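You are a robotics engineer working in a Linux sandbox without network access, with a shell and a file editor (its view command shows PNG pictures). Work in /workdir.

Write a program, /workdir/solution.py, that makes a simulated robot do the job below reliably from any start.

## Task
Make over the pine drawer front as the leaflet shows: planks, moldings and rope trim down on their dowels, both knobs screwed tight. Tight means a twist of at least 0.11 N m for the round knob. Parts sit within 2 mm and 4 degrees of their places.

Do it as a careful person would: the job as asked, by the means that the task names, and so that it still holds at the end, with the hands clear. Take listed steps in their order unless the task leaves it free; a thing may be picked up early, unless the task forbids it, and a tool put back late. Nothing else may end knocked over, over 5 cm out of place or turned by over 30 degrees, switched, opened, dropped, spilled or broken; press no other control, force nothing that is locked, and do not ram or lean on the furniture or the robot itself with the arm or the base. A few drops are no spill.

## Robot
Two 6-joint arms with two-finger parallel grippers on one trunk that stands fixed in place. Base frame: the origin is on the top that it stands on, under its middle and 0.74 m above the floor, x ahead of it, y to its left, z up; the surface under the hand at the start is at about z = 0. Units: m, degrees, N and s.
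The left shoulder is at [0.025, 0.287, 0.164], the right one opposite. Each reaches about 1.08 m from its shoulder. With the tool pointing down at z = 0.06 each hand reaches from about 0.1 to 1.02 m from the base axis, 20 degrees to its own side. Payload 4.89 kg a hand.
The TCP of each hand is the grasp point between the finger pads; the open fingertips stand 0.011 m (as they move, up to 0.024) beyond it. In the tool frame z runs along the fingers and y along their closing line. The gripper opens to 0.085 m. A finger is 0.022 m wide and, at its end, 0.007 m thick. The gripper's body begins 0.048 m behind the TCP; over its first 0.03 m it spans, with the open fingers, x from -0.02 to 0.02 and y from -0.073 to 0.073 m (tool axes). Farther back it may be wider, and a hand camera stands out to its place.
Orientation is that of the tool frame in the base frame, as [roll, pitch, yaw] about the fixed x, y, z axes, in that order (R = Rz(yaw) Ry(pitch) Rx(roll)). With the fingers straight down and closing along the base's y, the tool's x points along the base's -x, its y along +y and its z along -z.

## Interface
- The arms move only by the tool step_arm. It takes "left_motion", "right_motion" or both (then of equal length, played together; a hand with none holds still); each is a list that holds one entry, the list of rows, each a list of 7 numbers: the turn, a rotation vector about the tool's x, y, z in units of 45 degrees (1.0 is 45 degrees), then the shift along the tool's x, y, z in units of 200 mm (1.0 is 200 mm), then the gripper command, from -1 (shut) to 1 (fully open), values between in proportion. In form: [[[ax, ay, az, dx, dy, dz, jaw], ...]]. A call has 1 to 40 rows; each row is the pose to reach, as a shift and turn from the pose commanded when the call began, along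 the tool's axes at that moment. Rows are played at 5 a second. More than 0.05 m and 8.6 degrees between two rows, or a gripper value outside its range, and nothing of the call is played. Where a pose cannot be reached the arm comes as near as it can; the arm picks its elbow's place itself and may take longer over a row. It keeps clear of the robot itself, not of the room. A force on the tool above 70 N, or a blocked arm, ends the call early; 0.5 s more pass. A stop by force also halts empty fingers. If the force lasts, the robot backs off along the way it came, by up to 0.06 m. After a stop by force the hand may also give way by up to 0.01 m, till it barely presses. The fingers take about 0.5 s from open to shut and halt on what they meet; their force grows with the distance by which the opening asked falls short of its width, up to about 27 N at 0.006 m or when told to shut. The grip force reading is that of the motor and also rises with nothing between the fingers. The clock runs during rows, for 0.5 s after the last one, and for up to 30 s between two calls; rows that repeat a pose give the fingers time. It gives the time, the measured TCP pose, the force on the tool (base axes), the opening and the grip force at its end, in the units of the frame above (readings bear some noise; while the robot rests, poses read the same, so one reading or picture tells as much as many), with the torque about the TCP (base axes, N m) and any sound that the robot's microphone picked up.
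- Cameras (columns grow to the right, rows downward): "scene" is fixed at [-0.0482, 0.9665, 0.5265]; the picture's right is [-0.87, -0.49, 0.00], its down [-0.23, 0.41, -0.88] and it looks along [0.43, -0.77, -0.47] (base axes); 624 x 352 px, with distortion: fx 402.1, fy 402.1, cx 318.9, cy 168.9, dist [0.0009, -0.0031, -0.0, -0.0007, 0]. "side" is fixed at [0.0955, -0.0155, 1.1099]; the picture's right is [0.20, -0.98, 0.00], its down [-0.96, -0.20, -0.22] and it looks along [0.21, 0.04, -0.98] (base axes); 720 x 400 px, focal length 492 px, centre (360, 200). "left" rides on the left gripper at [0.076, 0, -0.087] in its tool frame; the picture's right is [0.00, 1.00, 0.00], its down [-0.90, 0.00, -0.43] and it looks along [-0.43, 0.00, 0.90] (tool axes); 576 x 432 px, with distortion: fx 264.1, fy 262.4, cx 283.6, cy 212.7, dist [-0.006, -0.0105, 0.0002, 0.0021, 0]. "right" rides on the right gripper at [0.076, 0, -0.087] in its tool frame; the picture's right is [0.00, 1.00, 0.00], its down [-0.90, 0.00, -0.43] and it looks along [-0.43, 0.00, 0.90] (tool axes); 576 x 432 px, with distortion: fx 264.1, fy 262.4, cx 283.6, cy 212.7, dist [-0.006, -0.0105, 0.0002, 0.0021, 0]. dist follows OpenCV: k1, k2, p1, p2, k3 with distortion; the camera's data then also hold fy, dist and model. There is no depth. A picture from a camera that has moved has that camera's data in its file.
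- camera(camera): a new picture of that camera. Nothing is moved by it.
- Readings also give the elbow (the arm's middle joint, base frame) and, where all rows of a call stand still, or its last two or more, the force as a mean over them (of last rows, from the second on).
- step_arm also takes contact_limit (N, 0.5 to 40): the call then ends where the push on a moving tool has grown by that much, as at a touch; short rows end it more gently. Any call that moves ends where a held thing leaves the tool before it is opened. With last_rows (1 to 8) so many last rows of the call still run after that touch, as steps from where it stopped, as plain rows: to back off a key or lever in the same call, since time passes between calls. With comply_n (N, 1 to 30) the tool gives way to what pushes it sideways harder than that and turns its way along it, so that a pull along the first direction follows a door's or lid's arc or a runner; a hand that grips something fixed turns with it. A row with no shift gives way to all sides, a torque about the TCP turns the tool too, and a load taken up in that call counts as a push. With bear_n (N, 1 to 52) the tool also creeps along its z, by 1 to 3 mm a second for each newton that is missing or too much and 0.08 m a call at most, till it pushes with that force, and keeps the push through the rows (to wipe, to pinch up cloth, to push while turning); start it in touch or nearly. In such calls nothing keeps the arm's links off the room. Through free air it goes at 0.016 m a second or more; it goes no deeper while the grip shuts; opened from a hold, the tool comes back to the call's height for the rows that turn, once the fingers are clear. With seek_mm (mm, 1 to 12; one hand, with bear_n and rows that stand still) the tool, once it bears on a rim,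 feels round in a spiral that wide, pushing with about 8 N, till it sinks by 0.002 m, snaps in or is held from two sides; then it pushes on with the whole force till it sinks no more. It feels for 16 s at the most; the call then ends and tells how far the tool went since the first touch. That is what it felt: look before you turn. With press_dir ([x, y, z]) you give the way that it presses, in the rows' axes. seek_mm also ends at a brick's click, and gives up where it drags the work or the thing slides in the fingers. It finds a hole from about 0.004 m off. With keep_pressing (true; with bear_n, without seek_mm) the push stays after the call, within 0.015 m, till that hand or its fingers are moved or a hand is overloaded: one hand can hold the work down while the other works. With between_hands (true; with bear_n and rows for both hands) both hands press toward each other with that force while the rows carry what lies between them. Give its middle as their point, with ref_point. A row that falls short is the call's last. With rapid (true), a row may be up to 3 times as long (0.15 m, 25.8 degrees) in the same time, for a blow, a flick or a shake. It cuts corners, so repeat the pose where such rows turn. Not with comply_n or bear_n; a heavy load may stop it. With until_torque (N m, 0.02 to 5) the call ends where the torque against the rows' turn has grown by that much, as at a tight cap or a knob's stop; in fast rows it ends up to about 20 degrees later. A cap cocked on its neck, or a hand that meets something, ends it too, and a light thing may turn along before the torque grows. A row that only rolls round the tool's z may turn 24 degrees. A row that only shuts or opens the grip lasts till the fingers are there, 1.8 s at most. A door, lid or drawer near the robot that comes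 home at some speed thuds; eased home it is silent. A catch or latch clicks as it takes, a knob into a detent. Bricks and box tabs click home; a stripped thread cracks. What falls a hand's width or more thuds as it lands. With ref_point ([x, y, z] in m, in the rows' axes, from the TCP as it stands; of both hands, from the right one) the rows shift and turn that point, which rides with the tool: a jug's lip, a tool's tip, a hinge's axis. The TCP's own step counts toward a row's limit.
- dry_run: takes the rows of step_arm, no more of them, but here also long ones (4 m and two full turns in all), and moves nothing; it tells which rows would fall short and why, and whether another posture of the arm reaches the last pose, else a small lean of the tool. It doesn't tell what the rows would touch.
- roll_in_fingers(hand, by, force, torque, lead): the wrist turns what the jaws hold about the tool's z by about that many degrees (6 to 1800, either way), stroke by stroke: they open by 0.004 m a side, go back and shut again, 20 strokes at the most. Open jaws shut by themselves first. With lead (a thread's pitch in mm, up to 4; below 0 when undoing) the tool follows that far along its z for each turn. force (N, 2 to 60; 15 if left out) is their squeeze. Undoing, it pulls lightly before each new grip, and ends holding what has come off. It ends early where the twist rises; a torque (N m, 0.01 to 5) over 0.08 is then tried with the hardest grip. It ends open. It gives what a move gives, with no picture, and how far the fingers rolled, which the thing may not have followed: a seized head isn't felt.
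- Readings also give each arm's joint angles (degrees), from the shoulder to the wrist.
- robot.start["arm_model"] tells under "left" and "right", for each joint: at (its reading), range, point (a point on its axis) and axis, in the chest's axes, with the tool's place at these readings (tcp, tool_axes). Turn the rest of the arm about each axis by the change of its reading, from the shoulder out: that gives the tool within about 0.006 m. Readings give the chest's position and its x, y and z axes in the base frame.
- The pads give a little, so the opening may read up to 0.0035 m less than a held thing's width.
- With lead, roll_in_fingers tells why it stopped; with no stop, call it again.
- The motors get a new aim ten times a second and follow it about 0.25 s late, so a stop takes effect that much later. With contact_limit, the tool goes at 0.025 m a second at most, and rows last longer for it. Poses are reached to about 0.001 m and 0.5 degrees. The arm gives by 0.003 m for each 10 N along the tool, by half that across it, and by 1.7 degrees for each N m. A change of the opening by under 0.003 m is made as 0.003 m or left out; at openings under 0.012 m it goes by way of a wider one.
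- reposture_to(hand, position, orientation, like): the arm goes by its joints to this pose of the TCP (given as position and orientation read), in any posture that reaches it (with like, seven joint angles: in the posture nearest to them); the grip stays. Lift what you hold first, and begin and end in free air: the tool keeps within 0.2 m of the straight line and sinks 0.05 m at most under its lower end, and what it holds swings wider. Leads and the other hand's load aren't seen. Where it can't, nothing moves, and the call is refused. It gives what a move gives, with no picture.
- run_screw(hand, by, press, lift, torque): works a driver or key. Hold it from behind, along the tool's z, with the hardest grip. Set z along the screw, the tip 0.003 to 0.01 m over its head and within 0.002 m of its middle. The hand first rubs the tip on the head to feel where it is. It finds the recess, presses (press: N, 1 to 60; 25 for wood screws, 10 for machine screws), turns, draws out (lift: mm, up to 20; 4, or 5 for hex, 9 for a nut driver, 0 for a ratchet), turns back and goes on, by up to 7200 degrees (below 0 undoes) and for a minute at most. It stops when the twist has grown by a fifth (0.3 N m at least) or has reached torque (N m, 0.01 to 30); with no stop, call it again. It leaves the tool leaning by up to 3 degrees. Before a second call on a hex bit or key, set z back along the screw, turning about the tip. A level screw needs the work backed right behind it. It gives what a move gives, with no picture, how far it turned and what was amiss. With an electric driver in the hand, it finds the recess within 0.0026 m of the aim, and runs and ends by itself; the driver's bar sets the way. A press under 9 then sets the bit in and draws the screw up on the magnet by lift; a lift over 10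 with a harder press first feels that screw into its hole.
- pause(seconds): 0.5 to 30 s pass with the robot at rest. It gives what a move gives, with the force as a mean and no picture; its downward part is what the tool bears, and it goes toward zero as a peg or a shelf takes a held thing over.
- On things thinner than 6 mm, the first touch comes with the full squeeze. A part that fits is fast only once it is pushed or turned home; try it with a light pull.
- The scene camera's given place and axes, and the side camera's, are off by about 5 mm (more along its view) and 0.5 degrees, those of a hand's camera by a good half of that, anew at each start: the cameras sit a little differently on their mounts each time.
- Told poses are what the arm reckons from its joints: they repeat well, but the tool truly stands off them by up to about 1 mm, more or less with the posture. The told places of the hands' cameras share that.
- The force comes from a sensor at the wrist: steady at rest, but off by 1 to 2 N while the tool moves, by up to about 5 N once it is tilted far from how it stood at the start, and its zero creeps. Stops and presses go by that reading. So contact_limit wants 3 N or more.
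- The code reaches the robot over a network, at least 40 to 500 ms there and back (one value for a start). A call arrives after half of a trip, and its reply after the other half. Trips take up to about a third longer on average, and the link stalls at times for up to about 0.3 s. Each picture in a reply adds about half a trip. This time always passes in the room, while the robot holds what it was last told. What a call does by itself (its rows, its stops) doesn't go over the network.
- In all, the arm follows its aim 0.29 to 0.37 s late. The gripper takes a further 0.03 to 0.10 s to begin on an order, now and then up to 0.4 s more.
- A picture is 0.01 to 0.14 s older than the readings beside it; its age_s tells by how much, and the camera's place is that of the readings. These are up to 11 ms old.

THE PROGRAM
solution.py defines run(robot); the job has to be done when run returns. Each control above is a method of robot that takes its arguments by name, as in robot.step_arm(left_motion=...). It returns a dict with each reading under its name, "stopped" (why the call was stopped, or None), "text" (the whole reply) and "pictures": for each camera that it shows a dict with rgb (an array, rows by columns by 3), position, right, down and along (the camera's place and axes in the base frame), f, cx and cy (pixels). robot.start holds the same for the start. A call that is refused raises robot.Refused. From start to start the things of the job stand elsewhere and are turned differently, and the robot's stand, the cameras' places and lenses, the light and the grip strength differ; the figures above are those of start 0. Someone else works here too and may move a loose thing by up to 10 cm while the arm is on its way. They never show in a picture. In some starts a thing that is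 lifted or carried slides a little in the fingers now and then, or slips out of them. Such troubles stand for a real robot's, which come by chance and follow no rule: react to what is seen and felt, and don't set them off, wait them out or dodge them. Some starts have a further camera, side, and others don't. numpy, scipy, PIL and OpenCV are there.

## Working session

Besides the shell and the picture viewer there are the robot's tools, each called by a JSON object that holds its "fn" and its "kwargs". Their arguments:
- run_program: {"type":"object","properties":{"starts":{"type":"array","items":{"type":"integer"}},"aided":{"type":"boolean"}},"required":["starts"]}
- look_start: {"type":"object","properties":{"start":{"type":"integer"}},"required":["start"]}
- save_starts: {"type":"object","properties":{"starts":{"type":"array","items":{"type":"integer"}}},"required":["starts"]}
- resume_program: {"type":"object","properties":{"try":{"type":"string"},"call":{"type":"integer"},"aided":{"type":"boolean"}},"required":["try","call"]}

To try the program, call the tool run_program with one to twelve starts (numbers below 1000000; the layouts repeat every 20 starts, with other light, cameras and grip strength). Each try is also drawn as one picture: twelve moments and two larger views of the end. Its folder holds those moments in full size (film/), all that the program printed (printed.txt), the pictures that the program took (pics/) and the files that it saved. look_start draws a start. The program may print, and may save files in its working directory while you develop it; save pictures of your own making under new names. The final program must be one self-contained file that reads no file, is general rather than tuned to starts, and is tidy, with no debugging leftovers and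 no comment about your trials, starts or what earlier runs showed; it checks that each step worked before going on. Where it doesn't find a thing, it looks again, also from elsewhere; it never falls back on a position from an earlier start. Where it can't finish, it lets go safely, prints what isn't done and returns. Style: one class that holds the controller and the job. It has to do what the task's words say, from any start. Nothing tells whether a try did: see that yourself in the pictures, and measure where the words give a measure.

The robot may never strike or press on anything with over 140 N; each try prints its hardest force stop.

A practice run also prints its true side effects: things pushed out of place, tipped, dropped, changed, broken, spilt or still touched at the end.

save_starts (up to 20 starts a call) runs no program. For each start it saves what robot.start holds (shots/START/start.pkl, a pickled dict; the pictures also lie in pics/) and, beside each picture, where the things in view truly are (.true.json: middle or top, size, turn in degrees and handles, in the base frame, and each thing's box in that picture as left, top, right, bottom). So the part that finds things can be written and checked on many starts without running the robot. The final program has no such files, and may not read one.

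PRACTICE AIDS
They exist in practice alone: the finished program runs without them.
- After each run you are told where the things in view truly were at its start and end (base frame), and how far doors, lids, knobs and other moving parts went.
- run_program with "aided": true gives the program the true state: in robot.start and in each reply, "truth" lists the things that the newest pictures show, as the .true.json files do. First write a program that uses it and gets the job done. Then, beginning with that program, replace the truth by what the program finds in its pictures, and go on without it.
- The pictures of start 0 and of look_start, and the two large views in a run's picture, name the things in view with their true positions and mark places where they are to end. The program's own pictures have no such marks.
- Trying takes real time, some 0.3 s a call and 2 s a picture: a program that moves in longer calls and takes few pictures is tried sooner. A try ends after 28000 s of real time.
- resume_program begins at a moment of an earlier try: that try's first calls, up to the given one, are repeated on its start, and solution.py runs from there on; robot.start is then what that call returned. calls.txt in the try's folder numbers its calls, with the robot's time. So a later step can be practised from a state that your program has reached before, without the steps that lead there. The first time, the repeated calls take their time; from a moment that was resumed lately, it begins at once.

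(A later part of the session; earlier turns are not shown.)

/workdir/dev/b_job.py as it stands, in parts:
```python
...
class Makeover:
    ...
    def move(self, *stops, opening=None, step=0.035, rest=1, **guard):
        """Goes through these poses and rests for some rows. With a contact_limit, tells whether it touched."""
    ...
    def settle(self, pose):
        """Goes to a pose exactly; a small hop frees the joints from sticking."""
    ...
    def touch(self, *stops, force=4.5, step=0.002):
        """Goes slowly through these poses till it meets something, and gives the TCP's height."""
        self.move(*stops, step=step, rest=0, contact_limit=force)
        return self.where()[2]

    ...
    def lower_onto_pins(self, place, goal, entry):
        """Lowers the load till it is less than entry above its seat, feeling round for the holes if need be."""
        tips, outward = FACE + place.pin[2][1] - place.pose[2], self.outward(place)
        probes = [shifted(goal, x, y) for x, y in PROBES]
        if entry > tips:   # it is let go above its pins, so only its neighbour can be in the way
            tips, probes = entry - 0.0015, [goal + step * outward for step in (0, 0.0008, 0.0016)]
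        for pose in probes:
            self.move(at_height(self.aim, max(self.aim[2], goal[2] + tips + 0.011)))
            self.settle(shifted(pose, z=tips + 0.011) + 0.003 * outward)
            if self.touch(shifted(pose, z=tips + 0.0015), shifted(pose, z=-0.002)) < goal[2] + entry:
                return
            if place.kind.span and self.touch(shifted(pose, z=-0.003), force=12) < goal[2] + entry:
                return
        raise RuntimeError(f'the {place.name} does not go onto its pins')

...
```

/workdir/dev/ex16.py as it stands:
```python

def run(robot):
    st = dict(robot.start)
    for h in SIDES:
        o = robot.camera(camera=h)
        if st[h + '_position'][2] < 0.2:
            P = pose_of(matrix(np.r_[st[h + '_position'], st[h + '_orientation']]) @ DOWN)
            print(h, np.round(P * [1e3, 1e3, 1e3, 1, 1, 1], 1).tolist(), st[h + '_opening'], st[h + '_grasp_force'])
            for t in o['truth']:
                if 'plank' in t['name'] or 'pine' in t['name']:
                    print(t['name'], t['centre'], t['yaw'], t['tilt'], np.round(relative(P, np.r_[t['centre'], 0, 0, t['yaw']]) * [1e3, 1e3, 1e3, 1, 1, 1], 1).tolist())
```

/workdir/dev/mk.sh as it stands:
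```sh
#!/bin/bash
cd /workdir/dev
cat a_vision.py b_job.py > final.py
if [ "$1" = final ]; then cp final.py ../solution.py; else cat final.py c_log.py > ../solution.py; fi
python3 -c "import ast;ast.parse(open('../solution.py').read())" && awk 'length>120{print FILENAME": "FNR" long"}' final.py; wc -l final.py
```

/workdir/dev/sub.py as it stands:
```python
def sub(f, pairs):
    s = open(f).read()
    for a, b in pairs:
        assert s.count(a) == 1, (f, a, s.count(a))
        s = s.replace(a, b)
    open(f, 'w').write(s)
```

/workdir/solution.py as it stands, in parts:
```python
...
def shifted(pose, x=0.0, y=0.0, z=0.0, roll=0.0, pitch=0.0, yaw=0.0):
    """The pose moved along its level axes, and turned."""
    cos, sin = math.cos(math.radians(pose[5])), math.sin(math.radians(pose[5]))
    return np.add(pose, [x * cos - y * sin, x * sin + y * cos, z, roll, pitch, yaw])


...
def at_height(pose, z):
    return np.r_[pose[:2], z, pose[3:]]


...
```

```bash
cd /workdir/runs; cat 043_start120/printed.txt | head -30; sed -n 55,125p 043_start120/calls.txt | cut -c1-220
```

```text
dark plank: the dark plank does not go onto its pins
dark plank: the dark plank lay askew and is laid flat first
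drilled plank: stopped in row 9 (left hand): the held thing left the tool; the commanded pose is now the measured one
drilled plank: the drilled plank lay askew and is laid flat first
long molding: the long molding has moved
The drawer front is made over.
55 113.4 s camera
56 115.0 s step_arm
57 115.1 s camera
58 117.7 s step_arm
59 120.3 s step_arm
60 121.4 s step_arm
61 122.6 s step_arm
62 123.9 s step_arm
63 125.1 s step_arm
64 125.2 s camera
65 126.8 s step_arm
66 128.3 s step_arm
67 129.9 s step_arm
68 130.0 s camera
69 134.3 s step_arm
70 134.4 s camera
71 135.9 s step_arm
72 136.8 s step_arm
73 137.8 s step_arm
74 139.0 s step_arm
75 140.3 s step_arm
76 141.5 s step_arm
77 142.8 s step_arm
78 144.9 s step_arm
79 146.8 s step_arm
80 147.9 s step_arm
81 148.9 s step_arm
82 150.1 s step_arm
83 152.0 s step_arm
84 153.5 s step_arm
85 154.5 s step_arm
86 155.6 s step_arm
87 156.8 s step_arm
88 158.1 s step_arm
89 160.1 s step_arm
90 162.1 s step_arm
91 163.2 s step_arm
92 164.2 s step_arm
93 165.4 s step_arm
94 166.7 s step_arm
95 167.9 s step_arm
96 169.2 s step_arm
97 171.1 s step_arm
98 172.5 s step_arm
99 173.5 s step_arm
100 174.5 s step_arm
101 175.8 s step_arm
102 177.0 s step_arm
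103 178.3 s step_arm
104 179.5 s step_arm
105 181.6 s step_arm
106 183.1 s step_arm
107 184.1 s step_arm
108 185.1 s step_arm
109 186.4 s step_arm
110 187.6 s step_arm
111 188.9 s step_arm
112 190.1 s step_arm
113 192.1 s step_arm
114 193.4 s step_arm
115 194.5 s step_arm
116 195.5 s step_arm
117 196.8 s step_arm
118 198.0 s step_arm
119 199.2 s step_arm
120 200.5 s step_arm
121 202.7 s step_arm
122 204.8 s step_arm
123 209.3 s step_arm
124 210.3 s step_arm
125 213.9 s step_arm
```

```bash
cd /workdir/runs; ls 043_start120 043_start120/pics | head -80; cat 043_start124/printed.txt; cat 043_start129/printed.txt; cat ../dev/c_log.py
```

```text
043_start120:
calls.txt
film
film.png
pics
printed.txt
solution.py

043_start120/pics:
000_left.json
000_left.png
000_right.json
000_right.png
000_scene.json
000_scene.png
000_side.json
000_side.png
005_right.json
005_right.png
008_right.json
008_right.png
010_right.json
010_right.png
013_right.json
013_right.png
017_left.json
017_left.png
019_left.json
019_left.png
021_left.json
021_left.png
024_left.json
024_left.png
027_left.json
027_left.png
029_left.json
029_left.png
032_left.json
032_left.png
036_left.json
036_left.png
039_left.json
039_left.png
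043_right.json
043_right.png
046_right.json
046_right.png
048_right.json
048_right.png
052_right.json
052_right.png
055_right.json
055_right.png
057_right.json
057_right.png
061_left.json
061_left.png
064_left.json
064_left.png
066_left.json
066_left.png
068_left.json
068_left.png
071_left.json
071_left.png
073_left.json
073_left.png
081_left.json
081_left.png
086_left.json
086_left.png
089_left.json
089_left.png
158_left.json
158_left.png
160_left.json
160_left.png
162_left.json
162_left.png
164_left.json
dark plank: the dark plank does not go onto its pins
dark plank: the dark plank has moved
The drawer front is made over.
dark plank: stopped in row 5 (left hand): the held thing left the tool; the commanded pose is now the measured one
drilled plank: the drilled plank does not go onto its pins
The drawer front is made over.


# ======================= development logging (not part of the final program)
import pickle as _pickle, time as _time, traceback as _tb
_L = open('log.txt', 'w'); _SHOTS = []; _J = [None]; _FITS = []; _IDS = []
def _mm(p): return np.round(np.asarray(p, float) * [1e3, 1e3, 1e3, 1, 1, 1], 1).tolist()
def _log(*a):
    print('[%.0f]' % _J[0].reading['time'], *a, file=_L, flush=True)
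def _wrap(name, after=None):
    f = getattr(Makeover, name)
    def g(self, *a, **k):
        if after is None: _log('>', name, *[getattr(x, 'name', x if isinstance(x, str) else '') for x in a], 'call', self.robot.calls)
        try: r = f(self, *a, **k)
        except RuntimeError as e:
            if not getattr(e, 'told', 0): e.told = 1; _log('  !!', name, e)
            raise
        if after: after(self, r, *a, **k)
        return r
    setattr(Makeover, name, g)
for _n in 'survey calibrate find pick check_unmoved shove check_level set_bar set_knob screw_tight press_home lay_aside hand_over take_over recover let_go'.split():
    _wrap(_n)
def _after_touch(self, r, *stops, **k):
    h = self.hand; R = self.reading
    _log('  touch', 'above end %.1f' % ((r - stops[-1][2]) * 1e3), 'stopped' if R['stopped'] else 'free', _mm(self.where()), 'off', _mm(self.where() - stops[-1])[:2], R[h + '_wrist_force'], R[h + '_opening'])
_wrap('touch', _after_touch)
_wrap('take_stock', lambda self, r, v: [_log('  stock', c.name, _mm(c.pose), '%.2f' % c.score) for c in self.loose])
_wrap('note_grasp', lambda self, r, part, *pose: _log('  held', _mm(part.held), self.gape()))
_wrap('measure_front', lambda self, r, *a, **k: None)
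def _truth(p):
    T = [t for s in _SHOTS[-6:] for t in s['truth'] or () if 'front' not in t['name']]
    if not T: return None
    t = min(T[::-1], key=lambda t: math.dist(t['centre'][:2], p[:2])); return t['name'], t['centre'], t['yaw'], t['tilt']
_id = identify
def identify(views, guess, names, known, supported):
    r = _id(views, guess, names, known, supported); t = _truth(r.pose if r else guess)
    _log('  identified', [v.n for v in views], r and (r.name, _mm(middle_of(r.kind, r.pose)), 'flat' if r.flat else 'ASKEW'), 'truth', t)
    _IDS.append(dict(views=[v.n for v in views], args=(guess, names, known, supported), truth=t, got=r and (r.name, r.pose, r.flat)))
    if r: _FITS.append(dict(views=[v.n for v in views], bodies=r.kind.bodies, pose=r.pose))
    return r
_sp = search_pose
def search_pose(views, guess, kind, known, ground):
    r = _sp(views, guess, kind, known, ground); _log('  search %.0f' % r[0], _mm(middle_of(kind, r[1]))); return r
_fit = fit_pose
def fit_pose(views, guess, bodies, spread, *a, **k):
    f = _fit(views, guess, bodies, spread, *a, **k)
    _log('  fit', [getattr(v, 'n', -1) for v in views], 'chg', _mm(f.change), 'doubt', _mm(f.doubt)[:3], 'share %.2f ends %.2f pins %d' % (f.share, f.ends, f.pins), 'bias %.2f' % getattr(f, 'bias', 0))
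    _FITS.append(dict(views=[getattr(v, 'n', -1) for v in views], guess=guess, bodies=bodies, spread=spread, a=a, k=k, pose=f.pose))
    return f
_fm = fit_mount
def fit_mount(fits, told):
    r = _fm(fits, told); _log('  mount', _mm(pose_of(np.linalg.inv(told) @ r[0])), _mm(r[1]), r[2]); return r
_look = Makeover.look
def _look2(self, *a, **k):
    v = _look(self, *a, **k); v.n = len(_SHOTS) - 1
    _SHOTS[-1].update(hand=self.hand, mount=self.mounts.get(self.hand, self.told[self.hand]), read={k: x for k, x in self.reading.items() if k not in ('pictures', 'text', 'truth')}, seated=len(self.seated), front=self.front)
    return v
Makeover.look = _look2
DROP = {}   # name -> how many test drops
class _Robot:
    def __init__(self, r):
        self.r = r; self.start = r.start; self.Refused = r.Refused; self.calls = 0; self.drop = False
        self.rng = np.random.default_rng(sum(int(p['rgb'].sum()) for p in r.start.get('pictures', {}).values()))
    def camera(self, camera):
        self.calls += 1
        o = self.r.camera(camera=camera); p = dict(o['pictures'][camera]); p['png'] = cv2.imencode('.png', p.pop('rgb'))[1]
        _SHOTS.append(dict(pic=p, truth=o.get('truth'), call=self.calls)); return o
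    def step_arm(self, **k):
        self.calls += 1
        if self.drop:
            self.drop = False; key = next(x for x in k if x.endswith('_motion')); rows = k[key][0]
            rows = rows[:self.rng.integers(2, len(rows) + 1)]; w = self.width + 0.012
            rows = rows[:-1] + [rows[-1][:6] + [2 * w / OPEN - 1]] * 3
            o = dict(self.r.step_arm(**{key: [rows]})); o['stopped'] = 'test drop: the held thing left the tool'; return o
        o = self.r.step_arm(**k)
        for l in o['text'].split('\n'):
            if any(w in l for w in ('sound', 'thud', 'click', 'crack', 'short by', 'heard')): _log('  text', self.calls, l[:200])
        return o
    def roll_in_fingers(self, **k):
        self.calls += 1
        o = self.r.roll_in_fingers(**k); h = k['hand']
        _log('  roll', self.calls, o['stopped'], o.get('fingers rolled'), o[h + '_position'], o[h + '_opening'], [l for l in o['text'].split('\n') if 'sound' in l or 'crack' in l]); return o
_bring = Makeover.bring
def _bring2(self, pose):
    import sys
    if sys._getframe(1).f_code.co_name in ('set_bar', 'set_knob'):
        key = len(self.seated)
        if DROP.get(key, 0) > self.robot.rng.random():
            DROP[key] -= 1; self.robot.drop = True; self.robot.width = self.gape()
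    return _bring(self, pose)
Makeover.bring = _bring2
def _save(): _pickle.dump((_SHOTS, _FITS), open('shots.pkl', 'wb')); _pickle.dump(_IDS, open('ids.pkl', 'wb'))
def run(robot):
    R = _Robot(robot); j = _J[0] = Makeover(R)
    _f = j.fill
    def fill(place):
        _log('=== fill', place.name, 'call', R.calls, 'shot', len(_SHOTS)); _f(place)
    j.fill = fill
    try: j.run()
    finally: _save()
def resumed(R, run, call):
    S, _ = _pickle.load(open('/workdir/runs/%s/shots.pkl' % run, 'rb'))
    S = [s for s in S if 'hand' in s]
    st = dict(R.start); st['pictures'] = {h: R.r.camera(camera=h)['pictures'][h] for h in SIDES}; R.start = st
    j = _J[0] = Makeover(R); R.calls = call + 2
    nxt = next(s for s in S if s['call'] > call); before = [s for s in S if s['call'] <= call]
    for s in before: j.mounts[s['hand']] = s['mount']
    j.front = nxt['front']; j.seated = list(PLACES[:nxt['seated']]); j.hand = before[-1]['hand']; j.aim = j.where()
    return j
```

```bash
cd /workdir/dev; ./mk.sh
```

```text
1383 final.py
```

{"fn": "run_program", "kwargs": {"starts": [120,121,124,129,108], "aided": true}}

```text
start 120: the program ran to its end; ended at 1405 s after 684 calls; force stops 0; side effects: none; picture: runs/048_start120/film.png
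truly, at the start (base frame, m): pine drawer front middle [0.298, 0.073, 0.028], turned -89.0 degrees; long molding middle [0.429, 0.075, 0.018], turned -89.0 degrees; long molding middle [0.483, 0.077, 0.018], turned 91.0 degrees; short molding middle [0.298, -0.147, 0.018], turned -179.0 degrees; short molding middle [0.299, -0.203, 0.018], turned 1.0 degrees; drilled plank middle [0.345, 0.369, 0.015], turned 1.0 degrees; dark plank middle [0.346, 0.302, 0.015], turned 1.0 degrees; dark plank middle [0.356, 0.532, 0.014], turned 13.0 degrees; rope trim middle [0.371, -0.271, 0.017], turned 1.0 degrees; round knob middle [0.433, -0.145, 0.026], turned -89.0 degrees; round knob middle [0.435, -0.206, 0.026], turned -89.0 degrees; drawer front leaflet middle [0.678, 0.113, 0.133], turned -89.0 degrees; drawer front work board middle [0.363, 0.074, 0.005], turned -89.0 degrees
truly, at the end (base frame, m): pine drawer front middle [0.295, 0.07, 0.028], turned -89.0 degrees; long molding middle [0.239, 0.07, 0.036], turned -89.0 degrees; long molding middle [0.368, 0.071, 0.036], turned 91.0 degrees; short molding middle [0.301, 0.23, 0.036], turned -179.0 degrees; short molding middle [0.306, -0.089, 0.036], turned 1.0 degrees; drilled plank middle [0.304, 0.071, 0.033], turned -89.0 degrees; dark plank middle [0.338, 0.071, 0.033], turned -89.0 degrees; dark plank middle [0.268, 0.07, 0.033], turned -89.0 degrees; rope trim middle [0.22, 0.069, 0.035], turned 91.0 degrees; round knob middle [0.302, 0.156, 0.056], turned -64.0 degrees; round knob middle [0.305, -0.014, 0.056], turned -53.0 degrees
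dark plank: the dark plank lay askew and is laid flat first
drilled plank: stopped in row 5 (left hand): the held thing left the tool; the commanded pose is now the measured one
rope trim: stopped in row 4 (right hand): the held thing left the tool; the commanded pose is now the measured one
knob: stopped in row 5 (right hand): the held thing left the tool; the commanded pose is now the measured one
The drawer front is made over.

start 121: the program ran to its end; ended at 1494 s after 563 calls; force stops 0; side effects: none; picture: runs/048_start121/film.png
truly, at the start (base frame, m): pine drawer front middle [0.297, 0.081, 0.028], turned -93.0 degrees; long molding middle [0.427, 0.074, 0.018], turned -93.0 degrees; long molding middle [0.481, 0.072, 0.018], turned 87.0 degrees; short molding middle [0.28, -0.138, 0.018], turned 177.0 degrees; short molding middle [0.277, -0.194, 0.018], turned -3.0 degrees; drilled plank middle [0.365, 0.373, 0.015], turned -3.0 degrees; dark plank middle [0.361, 0.306, 0.015], turned -3.0 degrees; dark plank middle [0.368, 0.44, 0.015], turned -3.0 degrees; rope trim middle [0.344, -0.267, 0.017], turned -3.0 degrees; round knob middle [0.415, -0.145, 0.026], turned -93.0 degrees; round knob middle [0.412, -0.207, 0.026], turned -93.0 degrees; drawer front leaflet middle [0.673, 0.071, 0.133], turned -90.0 degrees; drawer front work board middle [0.361, 0.078, 0.005], turned -93.0 degrees
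truly, at the end (base frame, m): pine drawer front middle [0.295, 0.079, 0.028], turned -93.0 degrees; long molding middle [0.239, 0.082, 0.036], turned -93.0 degrees; long molding middle [0.367, 0.075, 0.036], turned 87.0 degrees; short molding middle [0.296, -0.08, 0.036], turned -3.0 degrees; short molding middle [0.31, 0.237, 0.036], turned 177.0 degrees; drilled plank middle [0.302, 0.079, 0.033], turned -93.0 degrees; dark plank middle [0.338, 0.077, 0.033], turned -93.0 degrees; dark plank middle [0.268, 0.08, 0.033], turned -92.0 degrees; rope trim middle [0.219, 0.082, 0.035], turned 88.0 degrees; round knob middle [0.307, 0.163, 0.056], turned -145.0 degrees; round knob middle [0.299, -0.007, 0.056], turned -79.0 degrees
drilled plank: stopped in row 5 (left hand): the held thing left the tool; the commanded pose is now the measured one
The drawer front is made over.

start 124: the program ran to its end; ended at 1524 s after 674 calls; force stops 0; side effects: none; picture: runs/048_start124/film.png
truly, at the start (base frame, m): pine drawer front middle [0.325, 0.022, 0.028], turned -91.0 degrees; long molding middle [0.456, 0.021, 0.018], turned -91.0 degrees; long molding middle [0.509, 0.02, 0.018], turned 89.0 degrees; short molding middle [0.318, -0.198, 0.018], turned 179.0 degrees; short molding middle [0.317, -0.253, 0.018], turned -1.0 degrees; drilled plank middle [0.382, 0.316, 0.015], turned -1.0 degrees; dark plank middle [0.381, 0.249, 0.015], turned -1.0 degrees; dark plank middle [0.382, 0.383, 0.015], turned -1.0 degrees; rope trim middle [0.386, -0.324, 0.017], turned -1.0 degrees; round knob middle [0.453, -0.199, 0.026], turned -91.0 degrees; round knob middle [0.452, -0.261, 0.026], turned -91.0 degrees; drawer front leaflet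 middle [0.684, 0.039, 0.133], turned -90.0 degrees; drawer front work board middle [0.39, 0.021, 0.005], turned -91.0 degrees
truly, at the end (base frame, m): pine drawer front middle [0.323, 0.022, 0.028], turned -91.0 degrees; long molding middle [0.395, 0.021, 0.036], turned 89.0 degrees; long molding middle [0.267, 0.023, 0.036], turned -91.0 degrees; short molding middle [0.328, -0.138, 0.036], turned -1.0 degrees; short molding middle [0.333, 0.181, 0.036], turned 179.0 degrees; drilled plank middle [0.331, 0.022, 0.033], turned -91.0 degrees; dark plank middle [0.296, 0.022, 0.033], turned -91.0 degrees; dark plank middle [0.366, 0.021, 0.033], turned -91.0 degrees; rope trim middle [0.247, 0.023, 0.035], turned 89.0 degrees; round knob middle [0.329, -0.063, 0.056], turned -106.0 degrees; round knob middle [0.332, 0.107, 0.056], turned -112.0 degrees
dark plank: the dark plank does not go onto its pins
knob: stopped in row 5 (right hand): the held thing left the tool; the commanded pose is now the measured one
The drawer front is made over.

start 129: the program ran to its end; ended at 1969 s after 922 calls; force stops 0; side effects: none; picture: runs/048_start129/film.png
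truly, at the start (base frame, m): pine drawer front middle [0.293, 0.072, 0.028], turned -91.0 degrees; long molding middle [0.424, 0.07, 0.018], turned -91.0 degrees; long molding middle [0.478, 0.07, 0.018], turned 89.0 degrees; short molding middle [0.286, -0.148, 0.018], turned 179.0 degrees; short molding middle [0.285, -0.203, 0.018], turned -1.0 degrees; drilled plank middle [0.35, 0.366, 0.015], turned -1.0 degrees; dark plank middle [0.349, 0.299, 0.015], turned -1.0 degrees; dark plank middle [0.35, 0.433, 0.015], turned -1.0 degrees; rope trim middle [0.374, -0.263, 0.017], turned 178.0 degrees; round knob middle [0.421, -0.15, 0.026], turned -91.0 degrees; round knob middle [0.42, -0.212, 0.026], turned -91.0 degrees; drawer front leaflet middle [0.668, 0.064, 0.133], turned -88.0 degrees; drawer front work board middle [0.358, 0.071, 0.005], turned -91.0 degrees
truly, at the end (base frame, m): pine drawer front middle [0.289, 0.07, 0.028], turned -91.0 degrees; long molding middle [0.361, 0.068, 0.036], turned 89.0 degrees; long molding middle [0.233, 0.071, 0.036], turned -91.0 degrees; short molding middle [0.294, -0.09, 0.036], turned -1.0 degrees; short molding middle [0.3, 0.229, 0.036], turned 179.0 degrees; drilled plank middle [0.297, 0.07, 0.033], turned -91.0 degrees; dark plank middle [0.332, 0.069, 0.033], turned -91.0 degrees; dark plank middle [0.262, 0.07, 0.033], turned 89.0 degrees; rope trim middle [0.213, 0.071, 0.035], turned -91.0 degrees; round knob middle [0.299, 0.155, 0.056], turned -14.0 degrees; round knob middle [0.296, -0.015, 0.056], turned -76.0 degrees
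dark plank: stopped in row 4 (left hand): the held thing left the tool; the commanded pose is now the measured one
dark plank: the dark plank lay askew and is laid flat first
dark plank: the dark plank lay askew and is laid flat first
dark plank: the dark plank does not go onto its pins
dark plank: the dark plank does not go onto its pins
dark plank: stopped in row 5 (left hand): the held thing left the tool; the commanded pose is now the measured one
The drawer front is made over.

start 108: the program ran to its end; ended at 1246 s after 508 calls; force stops 0; side effects: none; picture: runs/048_start108/film.png
truly, at the start (base frame, m): pine drawer front middle [0.322, 0.076, 0.028], turned -90.0 degrees; long molding middle [0.453, 0.076, 0.018], turned -90.0 degrees; long molding middle [0.506, 0.076, 0.018], turned 90.0 degrees; short molding middle [0.317, -0.144, 0.018], turned -180.0 degrees; short molding middle [0.317, -0.199, 0.018], turned 0.0 degrees; drilled plank middle [0.375, 0.371, 0.015], turned 0.0 degrees; dark plank middle [0.375, 0.304, 0.015], turned 0.0 degrees; dark plank middle [0.382, 0.474, 0.015], turned 161.0 degrees; rope trim middle [0.387, -0.269, 0.017], turned 0.0 degrees; round knob middle [0.452, -0.144, 0.026], turned -90.0 degrees; round knob middle [0.452, -0.206, 0.026], turned -90.0 degrees; drawer front leaflet middle [0.677, 0.081, 0.133], turned -89.0 degrees; drawer front work board middle [0.387, 0.076, 0.005], turned -90.0 degrees
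truly, at the end (base frame, m): pine drawer front middle [0.319, 0.074, 0.028], turned -90.0 degrees; long molding middle [0.391, 0.073, 0.036], turned 90.0 degrees; long molding middle [0.263, 0.074, 0.036], turned -90.0 degrees; short molding middle [0.328, 0.233, 0.036], turned 180.0 degrees; short molding middle [0.326, -0.085, 0.036], turned -1.0 degrees; drilled plank middle [0.327, 0.074, 0.033], turned -91.0 degrees; dark plank middle [0.362, 0.073, 0.033], turned -90.0 degrees; dark plank middle [0.292, 0.074, 0.033], turned 90.0 degrees; rope trim middle [0.243, 0.074, 0.035], turned 90.0 degrees; round knob middle [0.327, 0.159, 0.056], turned -8.0 degrees; round knob middle [0.326, -0.011, 0.056], turned -68.0 degrees
The drawer front is made over.
```

```bash
cd /workdir/runs; grep -n "onto its pins" 048_start124/log.txt 048_start129/log.txt; n=$(grep -n "onto its pins" 048_start124/log.txt | head -1 | cut -d: -f1); sed -n "$((n-36)),$((n+12))p" 048_start124/log.txt | cut -c1-230
```

```text
048_start124/log.txt:69:[230]   !! set_bar the dark plank does not go onto its pins
048_start129/log.txt:185:[635]   !! set_bar the dark plank does not go onto its pins
048_start129/log.txt:232:[803]   !! set_bar the dark plank does not go onto its pins
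[95]   stock long molding [452.0, 20.0, 9.0, 0.0, 0.0, 89.2] 0.89
[95]   stock long molding [510.0, 20.0, 9.0, 0.0, 0.0, 89.2] 0.87
[95]   stock long molding [494.0, 16.0, 9.0, 0.0, 0.0, 89.2] 0.83
[95]   stock rope trim [384.0, -324.0, 9.0, 0.0, 0.0, 0.0] 0.64
[95]   stock short molding [316.0, -252.0, 9.0, 0.0, 0.0, 0.0] 0.83
[95]   stock short molding [314.0, -198.0, 9.0, 0.0, 0.0, 177.2] 0.81
[95]   stock short molding [492.0, -326.0, 9.0, 0.0, 0.0, 0.0] 0.51
[95]   stock knob [452.0, -200.0, 9.0, 0.0, 0.0, 0.0] 0.82
[95]   stock knob [456.0, -258.0, 9.0, 0.0, 0.0, 0.0] 0.81
[95]   stock knob [232.0, -318.0, 9.0, 0.0, 0.0, 0.0] 0.41
[95] > find dark plank call 44
[127]   fit [19, 20, 21, 22, 23, 24] chg [0.5, -0.5, 0.0, 0.0, 0.0, -0.6] doubt [0.0, 0.0, 0.0] share 0.97 ends 0.99 pins 0 bias 0.56
[127]   identified [19, 20, 21, 22, 23, 24] ('dark plank', [382.5, 383.5, 15.0, 0.0, 0.0, -0.6], 'flat') truth ('dark plank', [0.382, 0.383, 0.015], -1.0, 0)
[127] > pick dark plank  call 57
[132]   touch above end 0.8 free [382.6, 383.2, 35.3, 0.2, 0.1, -0.3] off [0.1, -0.3] [-0.1, 0.0, 0.4] 0.0463
[139] > check_unmoved dark plank call 64
[139]   fit [25] chg [0.0, 0.1, 0.0, 0.0, 0.0, -0.2] doubt [0.0, 0.0, 0.0] share 0.98 ends 0.00 pins 0 bias 0.62
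[142]   held [-0.2, 0.0, -27.7, 0.0, 0.0, -0.0] 0.0343
[145] > set_bar dark plank call 68
[145] > check_level call 68
[145]   fit [26] chg [0.0, 0.1, -0.9, 0.0, 0.2, -0.4] doubt [0.0, 0.1, 1.4] share 1.00 ends 0.00 pins 0 bias 0.31
[150]   fit [27] chg [-0.0, -0.4, 0.0, 0.0, 0.0, -0.0] doubt [0.0, 0.1, 0.0] share 1.00 ends 0.00 pins 7 bias 0.01
[162]   touch above end 6.5 stopped [368.4, 21.0, 59.2, -0.1, -0.1, -90.6] off [-0.0, -0.3] [0.3, -0.4, 0.4] 0.0341
[164]   touch above end 7.4 stopped [368.5, 21.0, 59.1, -0.1, -0.1, -90.6] off [0.1, -0.3] [-0.3, -0.7, 1.9] 0.0341
[174]   touch above end 13.5 stopped [368.9, 18.8, 66.2, -0.2, -0.1, -90.7] off [0.5, -0.8] [0.4, -0.5, 0.9] 0.0341
[176]   touch above end 14.5 stopped [368.5, 19.2, 66.2, 0.3, -0.1, -90.7] off [0.1, -0.4] [0.2, -0.2, 1.1] 0.0341
[186]   touch above end 12.6 stopped [368.5, 22.5, 65.3, 0.4, 0.0, -90.7] off [0.0, -0.5] [0.0, -1.8, 0.3] 0.0341
[188]   touch above end 7.4 stopped [368.7, 22.4, 59.1, -0.1, -0.1, -90.7] off [0.2, -0.6] [1.4, -3.5, 1.0] 0.0341
[199]   touch above end 12.6 stopped [369.7, 21.5, 65.3, -0.3, 0.0, -90.6] off [-0.0, 0.2] [0.7, 0.9, 1.1] 0.0341
[200]   touch above end 13.3 stopped [369.3, 21.7, 65.0, -0.0, 0.1, -90.5] off [-0.4, 0.4] [0.0, 1.4, 1.4] 0.0341
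[206]   touch above end 12.5 stopped [367.9, 21.6, 65.2, 0.0, 0.1, -90.5] off [0.8, 0.3] [-0.1, 0.5, 1.1] 0.0341
[208]   touch above end 12.9 stopped [368.0, 21.9, 64.6, 0.1, 0.1, -90.5] off [0.9, 0.6] [0.4, 1.0, 1.7] 0.0341
[218]   touch above end 13.3 stopped [368.7, 17.8, 66.0, 0.0, 0.1, -91.0] off [0.3, -0.1] [-0.3, 0.0, 1.0] 0.0341
[220]   touch above end 14.3 stopped [368.6, 17.8, 66.0, 0.0, 0.0, -91.0] off [0.2, -0.1] [-0.4, -0.1, 1.6] 0.0341
[228]   touch above end 13.5 stopped [368.4, 24.9, 66.2, 0.0, 0.0, -90.5] off [-0.1, 0.2] [0.1, -1.2, 0.8] 0.0341
[230]   touch above end 14.5 stopped [368.5, 24.9, 66.2, 0.1, 0.0, -90.5] off [0.0, 0.2] [0.4, -0.8, 1.2] 0.0341
[230]   !! set_bar the dark plank does not go onto its pins
[230] > recover call 124
[230] > lay_aside call 124
[239]   touch above end 14.2 stopped [369.4, 378.4, 40.9, -0.1, -0.1, -0.2] off [1.2, 0.4] [-0.6, -0.2, 0.4] 0.0341
[239] > let_go call 127
[246] === fill dark plank call 130 shot 28
[246] > survey call 130
[277]   fit [28, 29, 30, 31, 32, 33, 34, 35, 36, 37] chg [-1.1, -0.9, 0.0, 0.0, 0.0, -0.4] doubt [0.0, 0.0, 0.0] share 1.00 ends 1.00 pins 88 bias 0.05
[277]   stock drilled plank [382.0, 316.0, 9.0, 0.0, 0.0, 0.0] 0.97
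[277]   stock dark plank [368.0, 378.0, 9.0, 0.0, 0.0, 179.7] 0.91
[277]   stock dark plank [380.0, 250.0, 9.0, 0.0, 0.0, 0.0] 0.90
[277]   stock drilled plank [374.0, 346.0, 9.0, 0.0, 0.0, 18.6] 0.42
[277]   stock long molding [456.0, 20.0, 9.0, 0.0, 0.0, 89.2] 0.89
```

```bash
cd /workdir/dev; sed -n 1,135p a_vision.py
```

```text
"""Makes over the pine drawer front: planks, moldings, rope trim and knobs.

The hands' cameras chart the work board and measure each part by its outline. A part is set over
its pins, lowered by touch and pressed home; a knob is stood on its stud and screwed to a torque.
Whenever a check fails, the part is laid aside, the board is charted anew and the step is repeated.

A pose is [x, y, z, roll, pitch, yaw] in metres and degrees. A thing has its origin in the middle
of its underside and x along its length. A hand with no roll, pitch or yaw points straight down,
with its camera toward the robot.
"""
import math
from types import SimpleNamespace

import cv2
import numpy as np
from scipy.optimize import differential_evolution
from scipy.spatial.transform import Rotation

# ---------------------------------------------------------------- the kit

BOARD_TOP = 0.009
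DOWEL = ((0.003, 0.0), (0.003, 0.0055), (0.0018, 0.008))   # (radius, height) of foot, shoulder and tip
STUD = ((0.003, 0.012), (0.003, 0.0192), (0.0023, 0.020))   # the part that stands above the planks
MOLDING = [(-0.011, 0), (-0.011, 0.0158), (-0.006, 0.017), (0.006, 0.0157), (0.011, 0.0135), (0.011, 0)]
ROPE = [(-0.007, 0), (-0.007, 0.011), (-0.003, 0.0152), (0, 0.016), (0.003, 0.0152), (0.007, 0.011), (0.007, 0)]
TWIST = 0.0108   # distance between the rope's strands
KNOB_HEAD = [(0.0115, 0.0215), (0.018, 0.0235), (0.018, 0.0285), (0.013, 0.033), (0.004, 0.035)]
KNOB_FOOT = [(0.011, 0), (0.011, 0.002), (0.0075, 0.008)]
KNOB_NECK = [(0.0075, 0.008), (0.0085, 0.0215)]


def prism(length, profile, mitred=False):
    """Corners of a bar with this (y, z) profile; a mitred bar has its long edge on the -y side."""
    edge = min(y for y, _ in profile)
    return np.array([(side * (length / 2 - mitred * (y - edge)), y, z) for y, z in profile for side in (-1, 1)])


def block(length, width, height):
    return prism(length, [(side * width / 2, z) for side in (-1, 1) for z in (0, height)])


def ring(radius, height, count=24):
    angle = np.linspace(0, 2 * np.pi, count, endpoint=False)
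    return np.c_[radius * np.cos(angle), radius * np.sin(angle), np.full(count, height)]


def turned(profile):
    return np.vstack([ring(radius, height) for radius, height in profile])


def kind_of(bodies, tint, span=0.0, grip=0.0, entry=0.0, mitred=False):
    """A kind of thing, made of convex bodies.

    Its holes lie at +-span. grip is how far above its underside the fingertips take it; entry is how
    high above its seat it may stop, still held, as a finger meets the neighbouring part.
    """
    length, width, height = np.ptp(np.vstack(bodies), axis=0)
    return SimpleNamespace(bodies=bodies, length=length, width=width, height=height, tint=tint, span=span,
                           grip=grip, entry=entry, mitred=mitred)


FRONT = kind_of([block(0.3396, 0.1656, 0.0177)], 'pine')
KINDS = {
    'dark plank': kind_of([block(0.295, 0.0343, 0.012)], 'plank', 0.115, 0.004, 0.0035),
    'drilled plank': kind_of([block(0.295, 0.0343, 0.012)], 'plank', 0.085, 0.005, 0.010),
    'long molding': kind_of([prism(0.339, MOLDING, True)], 'grey', 0.100, 0.009, 0.0056, True),
    'short molding': kind_of([prism(0.149, MOLDING, True)], 'grey', 0.035, 0.009, 0.0056, True),
    'rope trim': kind_of([prism(0.340, ROPE)], 'grey', 0.060, 0.004, 0.0155),
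    'knob': kind_of([turned(KNOB_HEAD), turned(KNOB_NECK), turned(KNOB_FOOT)], 'grey', grip=0.020),
}
FACE = 0.018   # height of the drawer front's face


def place_of(name, x, y, yaw, outward, pin=DOWEL, z=FACE):
    """A place on the drawer front, with the way away from its neighbours and the shape of its pins."""
    return SimpleNamespace(name=name, kind=KINDS[name], pose=np.array([x, y, z, 0, 0, yaw]),
                           outward=np.array([*outward, 0]), pin=pin)


PLACES = [   # in the leaflet's order
    place_of('dark plank', 0, 0.0433, 0, (0, 1)),
    place_of('dark plank', 0, -0.0273, 0, (0, -1)),
    place_of('drilled plank', 0, 0.008, 0, (0, 1), STUD),
    place_of('long molding', 0, 0.072, 180, (0, 1)),
    place_of('long molding', 0, -0.056, 0, (0, -1)),
    place_of('short molding', -0.159, 0.008, -90, (-1, 0)),
    place_of('short molding', 0.159, 0.008, 90, (1, 0)),
    place_of('rope trim', 0, -0.0756, 0, (0, -1)),
    place_of('knob', -0.085, 0.008, 0, (0, 0), STUD, z=FACE + 0.012),
    place_of('knob', 0.085, 0.008, 0, (0, 0), STUD, z=FACE + 0.012),
]

# Kinds that look alike on the chart, with their footprint; the first of two bears a mark.
FAMILIES = [
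    (('drilled plank', 'dark plank'), 0.295, 0.034),
    (('rope trim', 'long molding'), 0.325, 0.018),
    (('short molding',), 0.127, 0.022),
    (('knob',), 0.028, 0.028),
]

# Colours, as (log red - log blue, log green - the mean of both); glare draws them toward grey.
TINTS = {
    'board': [(-0.08, 0.14), (0.05, 0.135)],
    'table': [(0.46, 0.07), (0.3, 0.065)],
    'pine': [(0.95, 0.055), (0.75, 0.01)],
    'plank': [(0.04, -0.04), (0.25, -0.075), (0.5, -0.1), (0.85, -0.06)],
    'grey': [(0.0, 0.008), (0.0, 0.04)],
}


# ---------------------------------------------------------------- geometry

def matrix(pose):
    frame = np.eye(4)
    frame[:3, :3] = Rotation.from_euler('xyz', pose[3:], degrees=True).as_matrix()
    frame[:3, 3] = pose[:3]
    return frame


def pose_of(frame):
    return np.r_[frame[:3, 3], Rotation.from_matrix(frame[:3, :3]).as_euler('xyz', degrees=True)]


def compose(pose, local):
    return pose_of(matrix(pose) @ matrix(local))


def relative(pose, other):
    """The other pose as seen from the first."""
    return pose_of(np.linalg.inv(matrix(pose)) @ matrix(other))


def carry(frame, points):
    return np.asarray(points, float) @ frame[:3, :3].T + frame[:3, 3]
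```

```bash
cd /workdir/runs; sed -n "160,236p" 048_start129/log.txt | grep -v stock | cut -c1-200; cat ../dev/t33.py
```

```text
[545]   fit [78, 79, 80, 81, 82, 83] chg [-0.4, 0.2, 0.0, 0.0, 0.0, 0.6] doubt [0.0, 0.0, 0.0] share 1.00 ends 0.99 pins 0 bias 0.67
[545]   identified [78, 79, 80, 81, 82, 83] ('dark plank', [330.4, 285.8, 15.0, 0.0, 0.0, 180.2], 'flat') truth ('dark plank', [0.33, 0.286, 0.015], -180.0, 0)
[545] > pick dark plank  call 271
[550]   touch above end 0.1 free [330.7, 285.8, 34.6, 0.1, 0.0, 0.1] off [0.3, -0.0] [0.3, 0.7, 0.7] 0.0464
[552] > check_unmoved dark plank call 274
[552]   fit [84] chg [0.0, -0.1, 0.0, 0.0, 0.0, -0.0] doubt [0.0, 0.0, 0.0] share 1.00 ends 0.00 pins 0 bias 0.84
[554]   held [-0.2, 0.0, -27.1, 0.0, -0.0, -180.0] 0.034
[557] > set_bar dark plank call 278
[557] > check_level call 278
[557]   fit [85] chg [0.0, -0.0, -0.9, 0.0, 0.2, 0.1] doubt [0.0, 0.0, 1.5] share 1.00 ends 0.00 pins 0 bias 0.34
[562]   fit [86] chg [0.2, -0.3, 0.0, 0.0, 0.0, -0.1] doubt [0.0, 0.1, 0.0] share 1.00 ends 0.00 pins 6 bias 0.38
[572]   touch above end 6.9 stopped [266.1, 71.4, 59.0, 0.0, 0.0, -90.7] off [-0.1, -0.3] [0.1, 0.7, 2.2] 0.034
[574]   touch above end 7.9 stopped [266.1, 71.4, 59.0, 0.0, 0.0, -90.7] off [-0.1, -0.3] [1.1, 0.3, 0.7] 0.034
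[578]   touch above end 13.8 stopped [265.6, 69.8, 65.9, 0.0, -0.1, -90.7] off [-0.5, -0.2] [0.0, 0.3, 2.0] 0.034
[580]   touch above end 12.7 stopped [266.5, 71.2, 63.8, 0.0, 0.1, -90.7] off [0.4, 1.2] [0.1, 1.7, -1.0] 0.034
[587]   touch above end 13.2 stopped [265.8, 72.9, 65.3, 0.2, -0.2, -90.6] off [-0.4, -0.5] [0.2, -1.1, 1.0] 0.034
[589]   touch above end 7.9 stopped [266.5, 72.4, 59.0, 0.0, -0.4, -90.6] off [0.3, -1.0] [1.0, -3.4, 0.8] 0.034
[599]   touch above end 12.7 stopped [266.7, 71.9, 64.8, -0.1, 0.0, -90.8] off [-0.8, 0.3] [-0.2, 1.2, 0.2] 0.034
[601]   touch above end 7.7 stopped [266.8, 71.8, 58.8, -0.2, 0.0, -90.7] off [-0.7, 0.2] [-0.2, 0.4, 2.8] 0.034
[611]   touch above end 13.1 stopped [264.8, 71.3, 65.2, 0.2, -0.1, -90.8] off [-0.1, -0.4] [1.0, 0.5, 0.1] 0.034
[612]   touch above end 12.3 stopped [265.9, 71.7, 63.4, 0.2, 0.2, -90.7] off [1.0, 0.0] [1.1, 1.1, -0.6] 0.034
[622]   touch above end 13.4 stopped [265.6, 68.0, 65.5, 0.1, 0.2, -90.7] off [-0.5, -0.3] [0.5, -0.2, 1.4] 0.034
[623]   touch above end 14.4 stopped [265.6, 68.0, 65.5, 0.1, 0.2, -90.7] off [-0.5, -0.3] [0.0, -0.2, 2.0] 0.034
[634]   touch above end 13.4 stopped [266.0, 74.7, 65.5, 0.2, 0.1, -90.6] off [-0.2, -0.4] [-0.1, 0.4, 0.5] 0.034
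[635]   touch above end 14.4 stopped [266.0, 74.6, 65.5, 0.2, 0.1, -90.6] off [-0.2, -0.5] [0.1, 0.7, 1.2] 0.034
[635]   !! set_bar the dark plank does not go onto its pins
[635] > recover call 331
[635] > lay_aside call 331
[645]   touch above end 14.4 stopped [329.1, 285.9, 40.5, -0.1, 0.0, -0.1] off [0.9, -0.1] [-0.1, -0.4, 0.9] 0.034
[645] > let_go call 334
[652] === fill dark plank call 337 shot 87
[652] > survey call 337
[677]   fit [87, 88, 89, 90, 91, 92, 93, 94] chg [3.8, -0.8, 0.0, 0.0, 0.0, -0.5] doubt [0.0, 0.0, 0.0] share 1.00 ends 1.00 pins 47 bias 0.02
[677] > find dark plank call 354
[708]   fit [95, 96, 97, 98, 99, 100] chg [-0.9, 0.2, 0.0, 0.0, 0.0, 0.3] doubt [0.0, 0.0, 0.0] share 1.00 ends 0.99 pins 0 bias 0.63
[708]   identified [95, 96, 97, 98, 99, 100] ('dark plank', [328.9, 285.8, 15.0, 0.0, 0.0, 180.0], 'flat') truth ('dark plank', [0.328, 0.286, 0.015], 180.0, 0)
[708] > pick dark plank  call 367
[713]   touch above end -0.1 free [328.7, 285.9, 34.4, 0.1, 0.0, 0.2] off [-0.2, 0.1] [-0.4, 0.1, 0.8] 0.0464
[720] > check_unmoved dark plank call 374
[720]   fit [101] chg [0.0, 0.2, 0.0, 0.0, 0.0, -0.0] doubt [0.0, 0.0, 0.0] share 1.00 ends 0.00 pins 0 bias 0.83
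[722]   held [-0.3, 0.0, -26.6, -0.0, -0.0, -180.0] 0.034
[725] > set_bar dark plank call 378
[725] > check_level call 378
[725]   fit [102] chg [0.0, -0.0, -0.9, 0.0, -0.0, 0.1] doubt [0.0, 0.0, 1.5] share 1.00 ends 0.00 pins 0 bias 0.35
[730]   fit [103] chg [-0.1, 0.2, 0.0, 0.0, 0.0, -0.0] doubt [0.0, 0.1, 0.0] share 1.00 ends 0.00 pins 6 bias 0.40
[742]   touch above end 5.8 stopped [266.2, 72.0, 57.4, -0.1, 0.0, -90.5] off [0.1, -0.3] [0.0, 0.4, 0.9] 0.034
[743]   touch above end 6.8 stopped [266.2, 72.0, 57.4, 0.0, 0.0, -90.6] off [0.1, -0.3] [-0.1, 0.5, 0.8] 0.034
[749]   touch above end 11.8 stopped [266.0, 71.3, 63.4, -0.1, -0.1, -90.6] off [-0.1, 0.7] [0.3, 1.0, 0.5] 0.034
[751]   touch above end 12.3 stopped [266.2, 71.6, 62.9, -0.1, 0.0, -90.6] off [0.1, 1.0] [0.0, 1.4, 1.5] 0.034
[761]   touch above end 12.8 stopped [266.3, 74.1, 64.4, -0.1, 0.0, -90.6] off [0.2, 0.1] [-0.3, 0.2, 0.7] 0.034
[762]   touch above end 13.8 stopped [266.2, 74.1, 64.4, -0.1, -0.1, -90.6] off [0.1, 0.1] [-0.4, -0.2, 2.5] 0.034
[772]   touch above end 5.9 stopped [266.7, 72.2, 57.5, -0.1, 0.1, -90.7] off [-0.7, -0.1] [-0.4, -0.2, 0.6] 0.034
[774]   touch above end 6.9 stopped [266.7, 72.2, 57.5, -0.1, 0.1, -90.7] off [-0.7, -0.1] [-0.4, -0.3, 0.8] 0.034
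[779]   touch above end 10.9 stopped [265.7, 72.5, 62.5, 0.2, 0.0, -90.7] off [0.9, 0.2] [1.4, -0.2, -0.8] 0.034
[781]   touch above end 6.9 stopped [265.9, 72.0, 57.5, 0.1, 0.0, -90.7] off [1.1, -0.3] [0.4, 0.2, 1.1] 0.034
[790]   touch above end 12.7 stopped [266.5, 68.4, 64.3, -0.2, 0.1, -90.8] off [0.5, -0.5] [-0.4, 0.8, 1.7] 0.034
[792]   touch above end 13.7 stopped [266.4, 68.3, 64.3, -0.2, 0.1, -90.8] off [0.4, -0.6] [-0.1, 0.0, 1.6] 0.034
[802]   touch above end 12.7 stopped [265.4, 75.7, 64.3, 0.2, -0.0, -90.3] off [-0.7, 0.0] [0.2, -0.6, 1.5] 0.034
[803]   touch above end 13.7 stopped [265.8, 75.5, 64.3, 0.0, 0.0, -90.4] off [-0.3, -0.2] [-0.4, 0.1, 2.2] 0.034
[803]   !! set_bar the dark plank does not go onto its pins
[803] > recover call 431
[803] > lay_aside call 431
[813]   touch above end 13.7 stopped [329.7, 288.0, 39.3, 0.0, -0.1, -0.3] off [1.4, -0.0] [0.4, -0.1, 1.4] 0.034
[813] > let_go call 434
import re,sys,glob,numpy as np,collections
T=collections.defaultdict(list)
for r in sys.argv[1:]:
    k=-1; L=open(r+'/log.txt').read().split('\n'); seated=0; cur=None
    for l in L:
        if '> set_bar' in l or '> set_knob' in l: cur=dict(fits=[],t=[],knob='knob' in l,name=' '.join(l.split()[3:-2]))
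        elif cur is not None and ' fit ' in l:
            m=re.search(r'chg \[(.*?)\].*share (\S+).*pins (\d+) bias (\S+)',l); c=eval(m[1]); cur['fits'].append((c[0],c[1],c[5],float(m[2]),int(m[3]),float(m[4])))
        elif cur is not None and ' touch above' in l: cur['t'].append(float(l.split()[4]))
        elif cur is not None and '!!' in l: cur=None
        elif cur is not None and ('> let_go' in l or '> screw_tight' in l):
            T[min(seated,9) if cur['name']!='rope trim' else 7].append(cur); seated+= not(cur['name']=='rope trim' and seated==8); cur=None
for k in sorted(T):
    C=T[k]; print(k,C[0]['name'],len(C),'extra touches',[c['t'] for c in C if len(c['t'])>1+c['knob']])
    if not C[0]['knob']:
        F=np.array([c['fits'][1] for c in C]); print('   mean',F.mean(0).round(2),'sd',F.std(0).round(2),'min pins',F[:,4].min(),'min share',F[:,3].min())
    print('   last',sorted(c['t'][-1] for c in C))
```

```bash
cd /workdir/dev; cp b_job.py b_job_v6.py; python3 - <<'E'
from sub import sub
sub('b_job.py',[("""        for pose in probes:
            self.move(at_height(self.aim, max(self.aim[2], goal[2] + tips + 0.011)))
            self.settle(shifted(pose, z=tips + 0.011) + 0.003 * outward)
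            if self.touch(shifted(pose, z=tips + 0.0015), shifted(pose, z=-0.002)) < goal[2] + entry:
                return
            if place.kind.span and self.touch(shifted(pose, z=-0.003), force=12) < goal[2] + entry:
                return
""","""        limit = goal[2] + entry
        for pose in probes + probes[:1]:
            self.move(at_height(self.aim, max(self.aim[2], goal[2] + tips + 0.011)))
            self.settle(shifted(pose, z=tips + 0.011) + 0.003 * outward)
            height = self.touch(shifted(pose, z=tips + 0.0015), shifted(pose, z=-0.002))
            limit = max(limit, height - tips + 0.003)   # a part that has slid in the fingers meets all things sooner
            if height < limit or (place.kind.span and self.touch(shifted(pose, z=-0.003), force=12) < limit):
                return
""")])
E
sed -n 195,262p ../runs/043_start129/calls.txt | tr '\n' ';'; cat final_v5.py ex16.py > ../solution.py
```

```text
195 350.1 s step_arm;196 352.0 s step_arm;197 352.1 s camera;198 356.7 s step_arm;199 356.8 s camera;200 358.4 s step_arm;201 359.4 s step_arm;202 360.6 s step_arm;203 362.0 s step_arm;204 363.4 s step_arm;205 364.7 s step_arm;206 366.1 s step_arm;207 369.2 s step_arm;208 370.7 s step_arm;209 371.9 s step_arm;210 373.0 s step_arm;211 374.4 s step_arm;212 375.8 s step_arm;213 377.2 s step_arm;214 378.6 s step_arm;215 380.8 s step_arm;216 382.2 s step_arm;217 383.4 s step_arm;218 384.6 s step_arm;219 386.0 s step_arm;220 387.4 s step_arm;221 388.7 s step_arm;222 390.1 s step_arm;223 392.6 s step_arm;224 394.0 s step_arm;225 395.2 s step_arm;226 396.4 s step_arm;227 397.7 s step_arm;228 399.1 s step_arm;229 400.5 s step_arm;230 401.9 s step_arm;231 404.2 s step_arm;232 405.6 s step_arm;233 406.8 s step_arm;234 407.9 s step_arm;235 409.3 s step_arm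;236 410.7 s step_arm;237 412.1 s step_arm;238 413.4 s step_arm;239 416.0 s step_arm;240 418.0 s step_arm;241 419.1 s step_arm;242 420.3 s step_arm;243 421.7 s step_arm;244 423.1 s step_arm;245 424.4 s step_arm;246 425.8 s step_arm;247 428.0 s step_arm;248 429.8 s step_arm;249 431.0 s step_arm;250 432.2 s step_arm;251 433.6 s step_arm;252 434.9 s step_arm;253 436.3 s step_arm;254 437.7 s step_arm;255 440.1 s step_arm;256 441.7 s step_arm;257 446.5 s step_arm;258 447.7 s step_arm;259 451.5 s step_arm;260 453.1 s step_arm;261 454.3 s step_arm;262 458.5 s step_arm;
```

{"fn": "resume_program", "kwargs": {"try": "043_start129", "call": 208, "aided": true}}

```text
start 129: the program ran to its end; ended at 371 s after 2 calls; force stops 0; side effects: front plank0 is still touched; picture: runs/049_start129/film.png
truly, at the start (base frame, m): pine drawer front middle [0.293, 0.072, 0.028], turned -91.0 degrees; long molding middle [0.424, 0.07, 0.018], turned -91.0 degrees; long molding middle [0.478, 0.07, 0.018], turned 89.0 degrees; short molding middle [0.286, -0.148, 0.018], turned 179.0 degrees; short molding middle [0.285, -0.203, 0.018], turned -1.0 degrees; drilled plank middle [0.35, 0.366, 0.015], turned -1.0 degrees; dark plank middle [0.349, 0.299, 0.015], turned -1.0 degrees; dark plank middle [0.35, 0.433, 0.015], turned -1.0 degrees; rope trim middle [0.374, -0.263, 0.017], turned 178.0 degrees; round knob middle [0.421, -0.15, 0.026], turned -91.0 degrees; round knob middle [0.42, -0.212, 0.026], turned -91.0 degrees; drawer front leaflet middle [0.668, 0.064, 0.133], turned -88.0 degrees; drawer front work board middle [0.358, 0.071, 0.005], turned -91.0 degrees
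truly, at the end (base frame, m): pine drawer front middle [0.293, 0.072, 0.028], turned -91.0 degrees; long molding middle [0.424, 0.07, 0.018], turned -91.0 degrees; long molding middle [0.478, 0.07, 0.018], turned 89.0 degrees; short molding middle [0.286, -0.148, 0.018], turned 179.0 degrees; short molding middle [0.285, -0.203, 0.018], turned -1.0 degrees; drilled plank middle [0.302, 0.071, 0.045], turned -91.0 degrees; dark plank middle [0.337, 0.071, 0.033], turned -90.0 degrees; dark plank middle [0.267, 0.072, 0.033], turned -91.0 degrees; rope trim middle [0.374, -0.263, 0.017], turned 178.0 degrees; round knob middle [0.421, -0.15, 0.026], turned -91.0 degrees; round knob middle [0.42, -0.212, 0.026], turned -91.0 degrees; drawer front work board middle [0.358, 0.071, 0.005], turned -91.0 degrees; drawer front leaflet middle [0.668, 0.064, 0.133], turned -88.0 degrees
left [301.9, 70.6, 67.0, 0.0, 0.1, -90.8] 0.034 35.3
pine drawer front [0.293, 0.072, 0.028] -91.0 0 [-1.2, -8.9, -39.0, 0.0, -0.1, -0.2]
drilled plank [0.302, 0.071, 0.045] -91.0 0 [-0.4, 0.1, -22.0, 0.0, -0.1, -0.2]
dark plank [0.337, 0.071, 0.033] -90.0 0 [-0.8, 35.1, -34.0, -0.0, -0.1, 0.8]
dark plank [0.267, 0.072, 0.033] -91.0 0 [-0.9, -34.9, -34.0, 0.0, -0.1, -0.2]
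```

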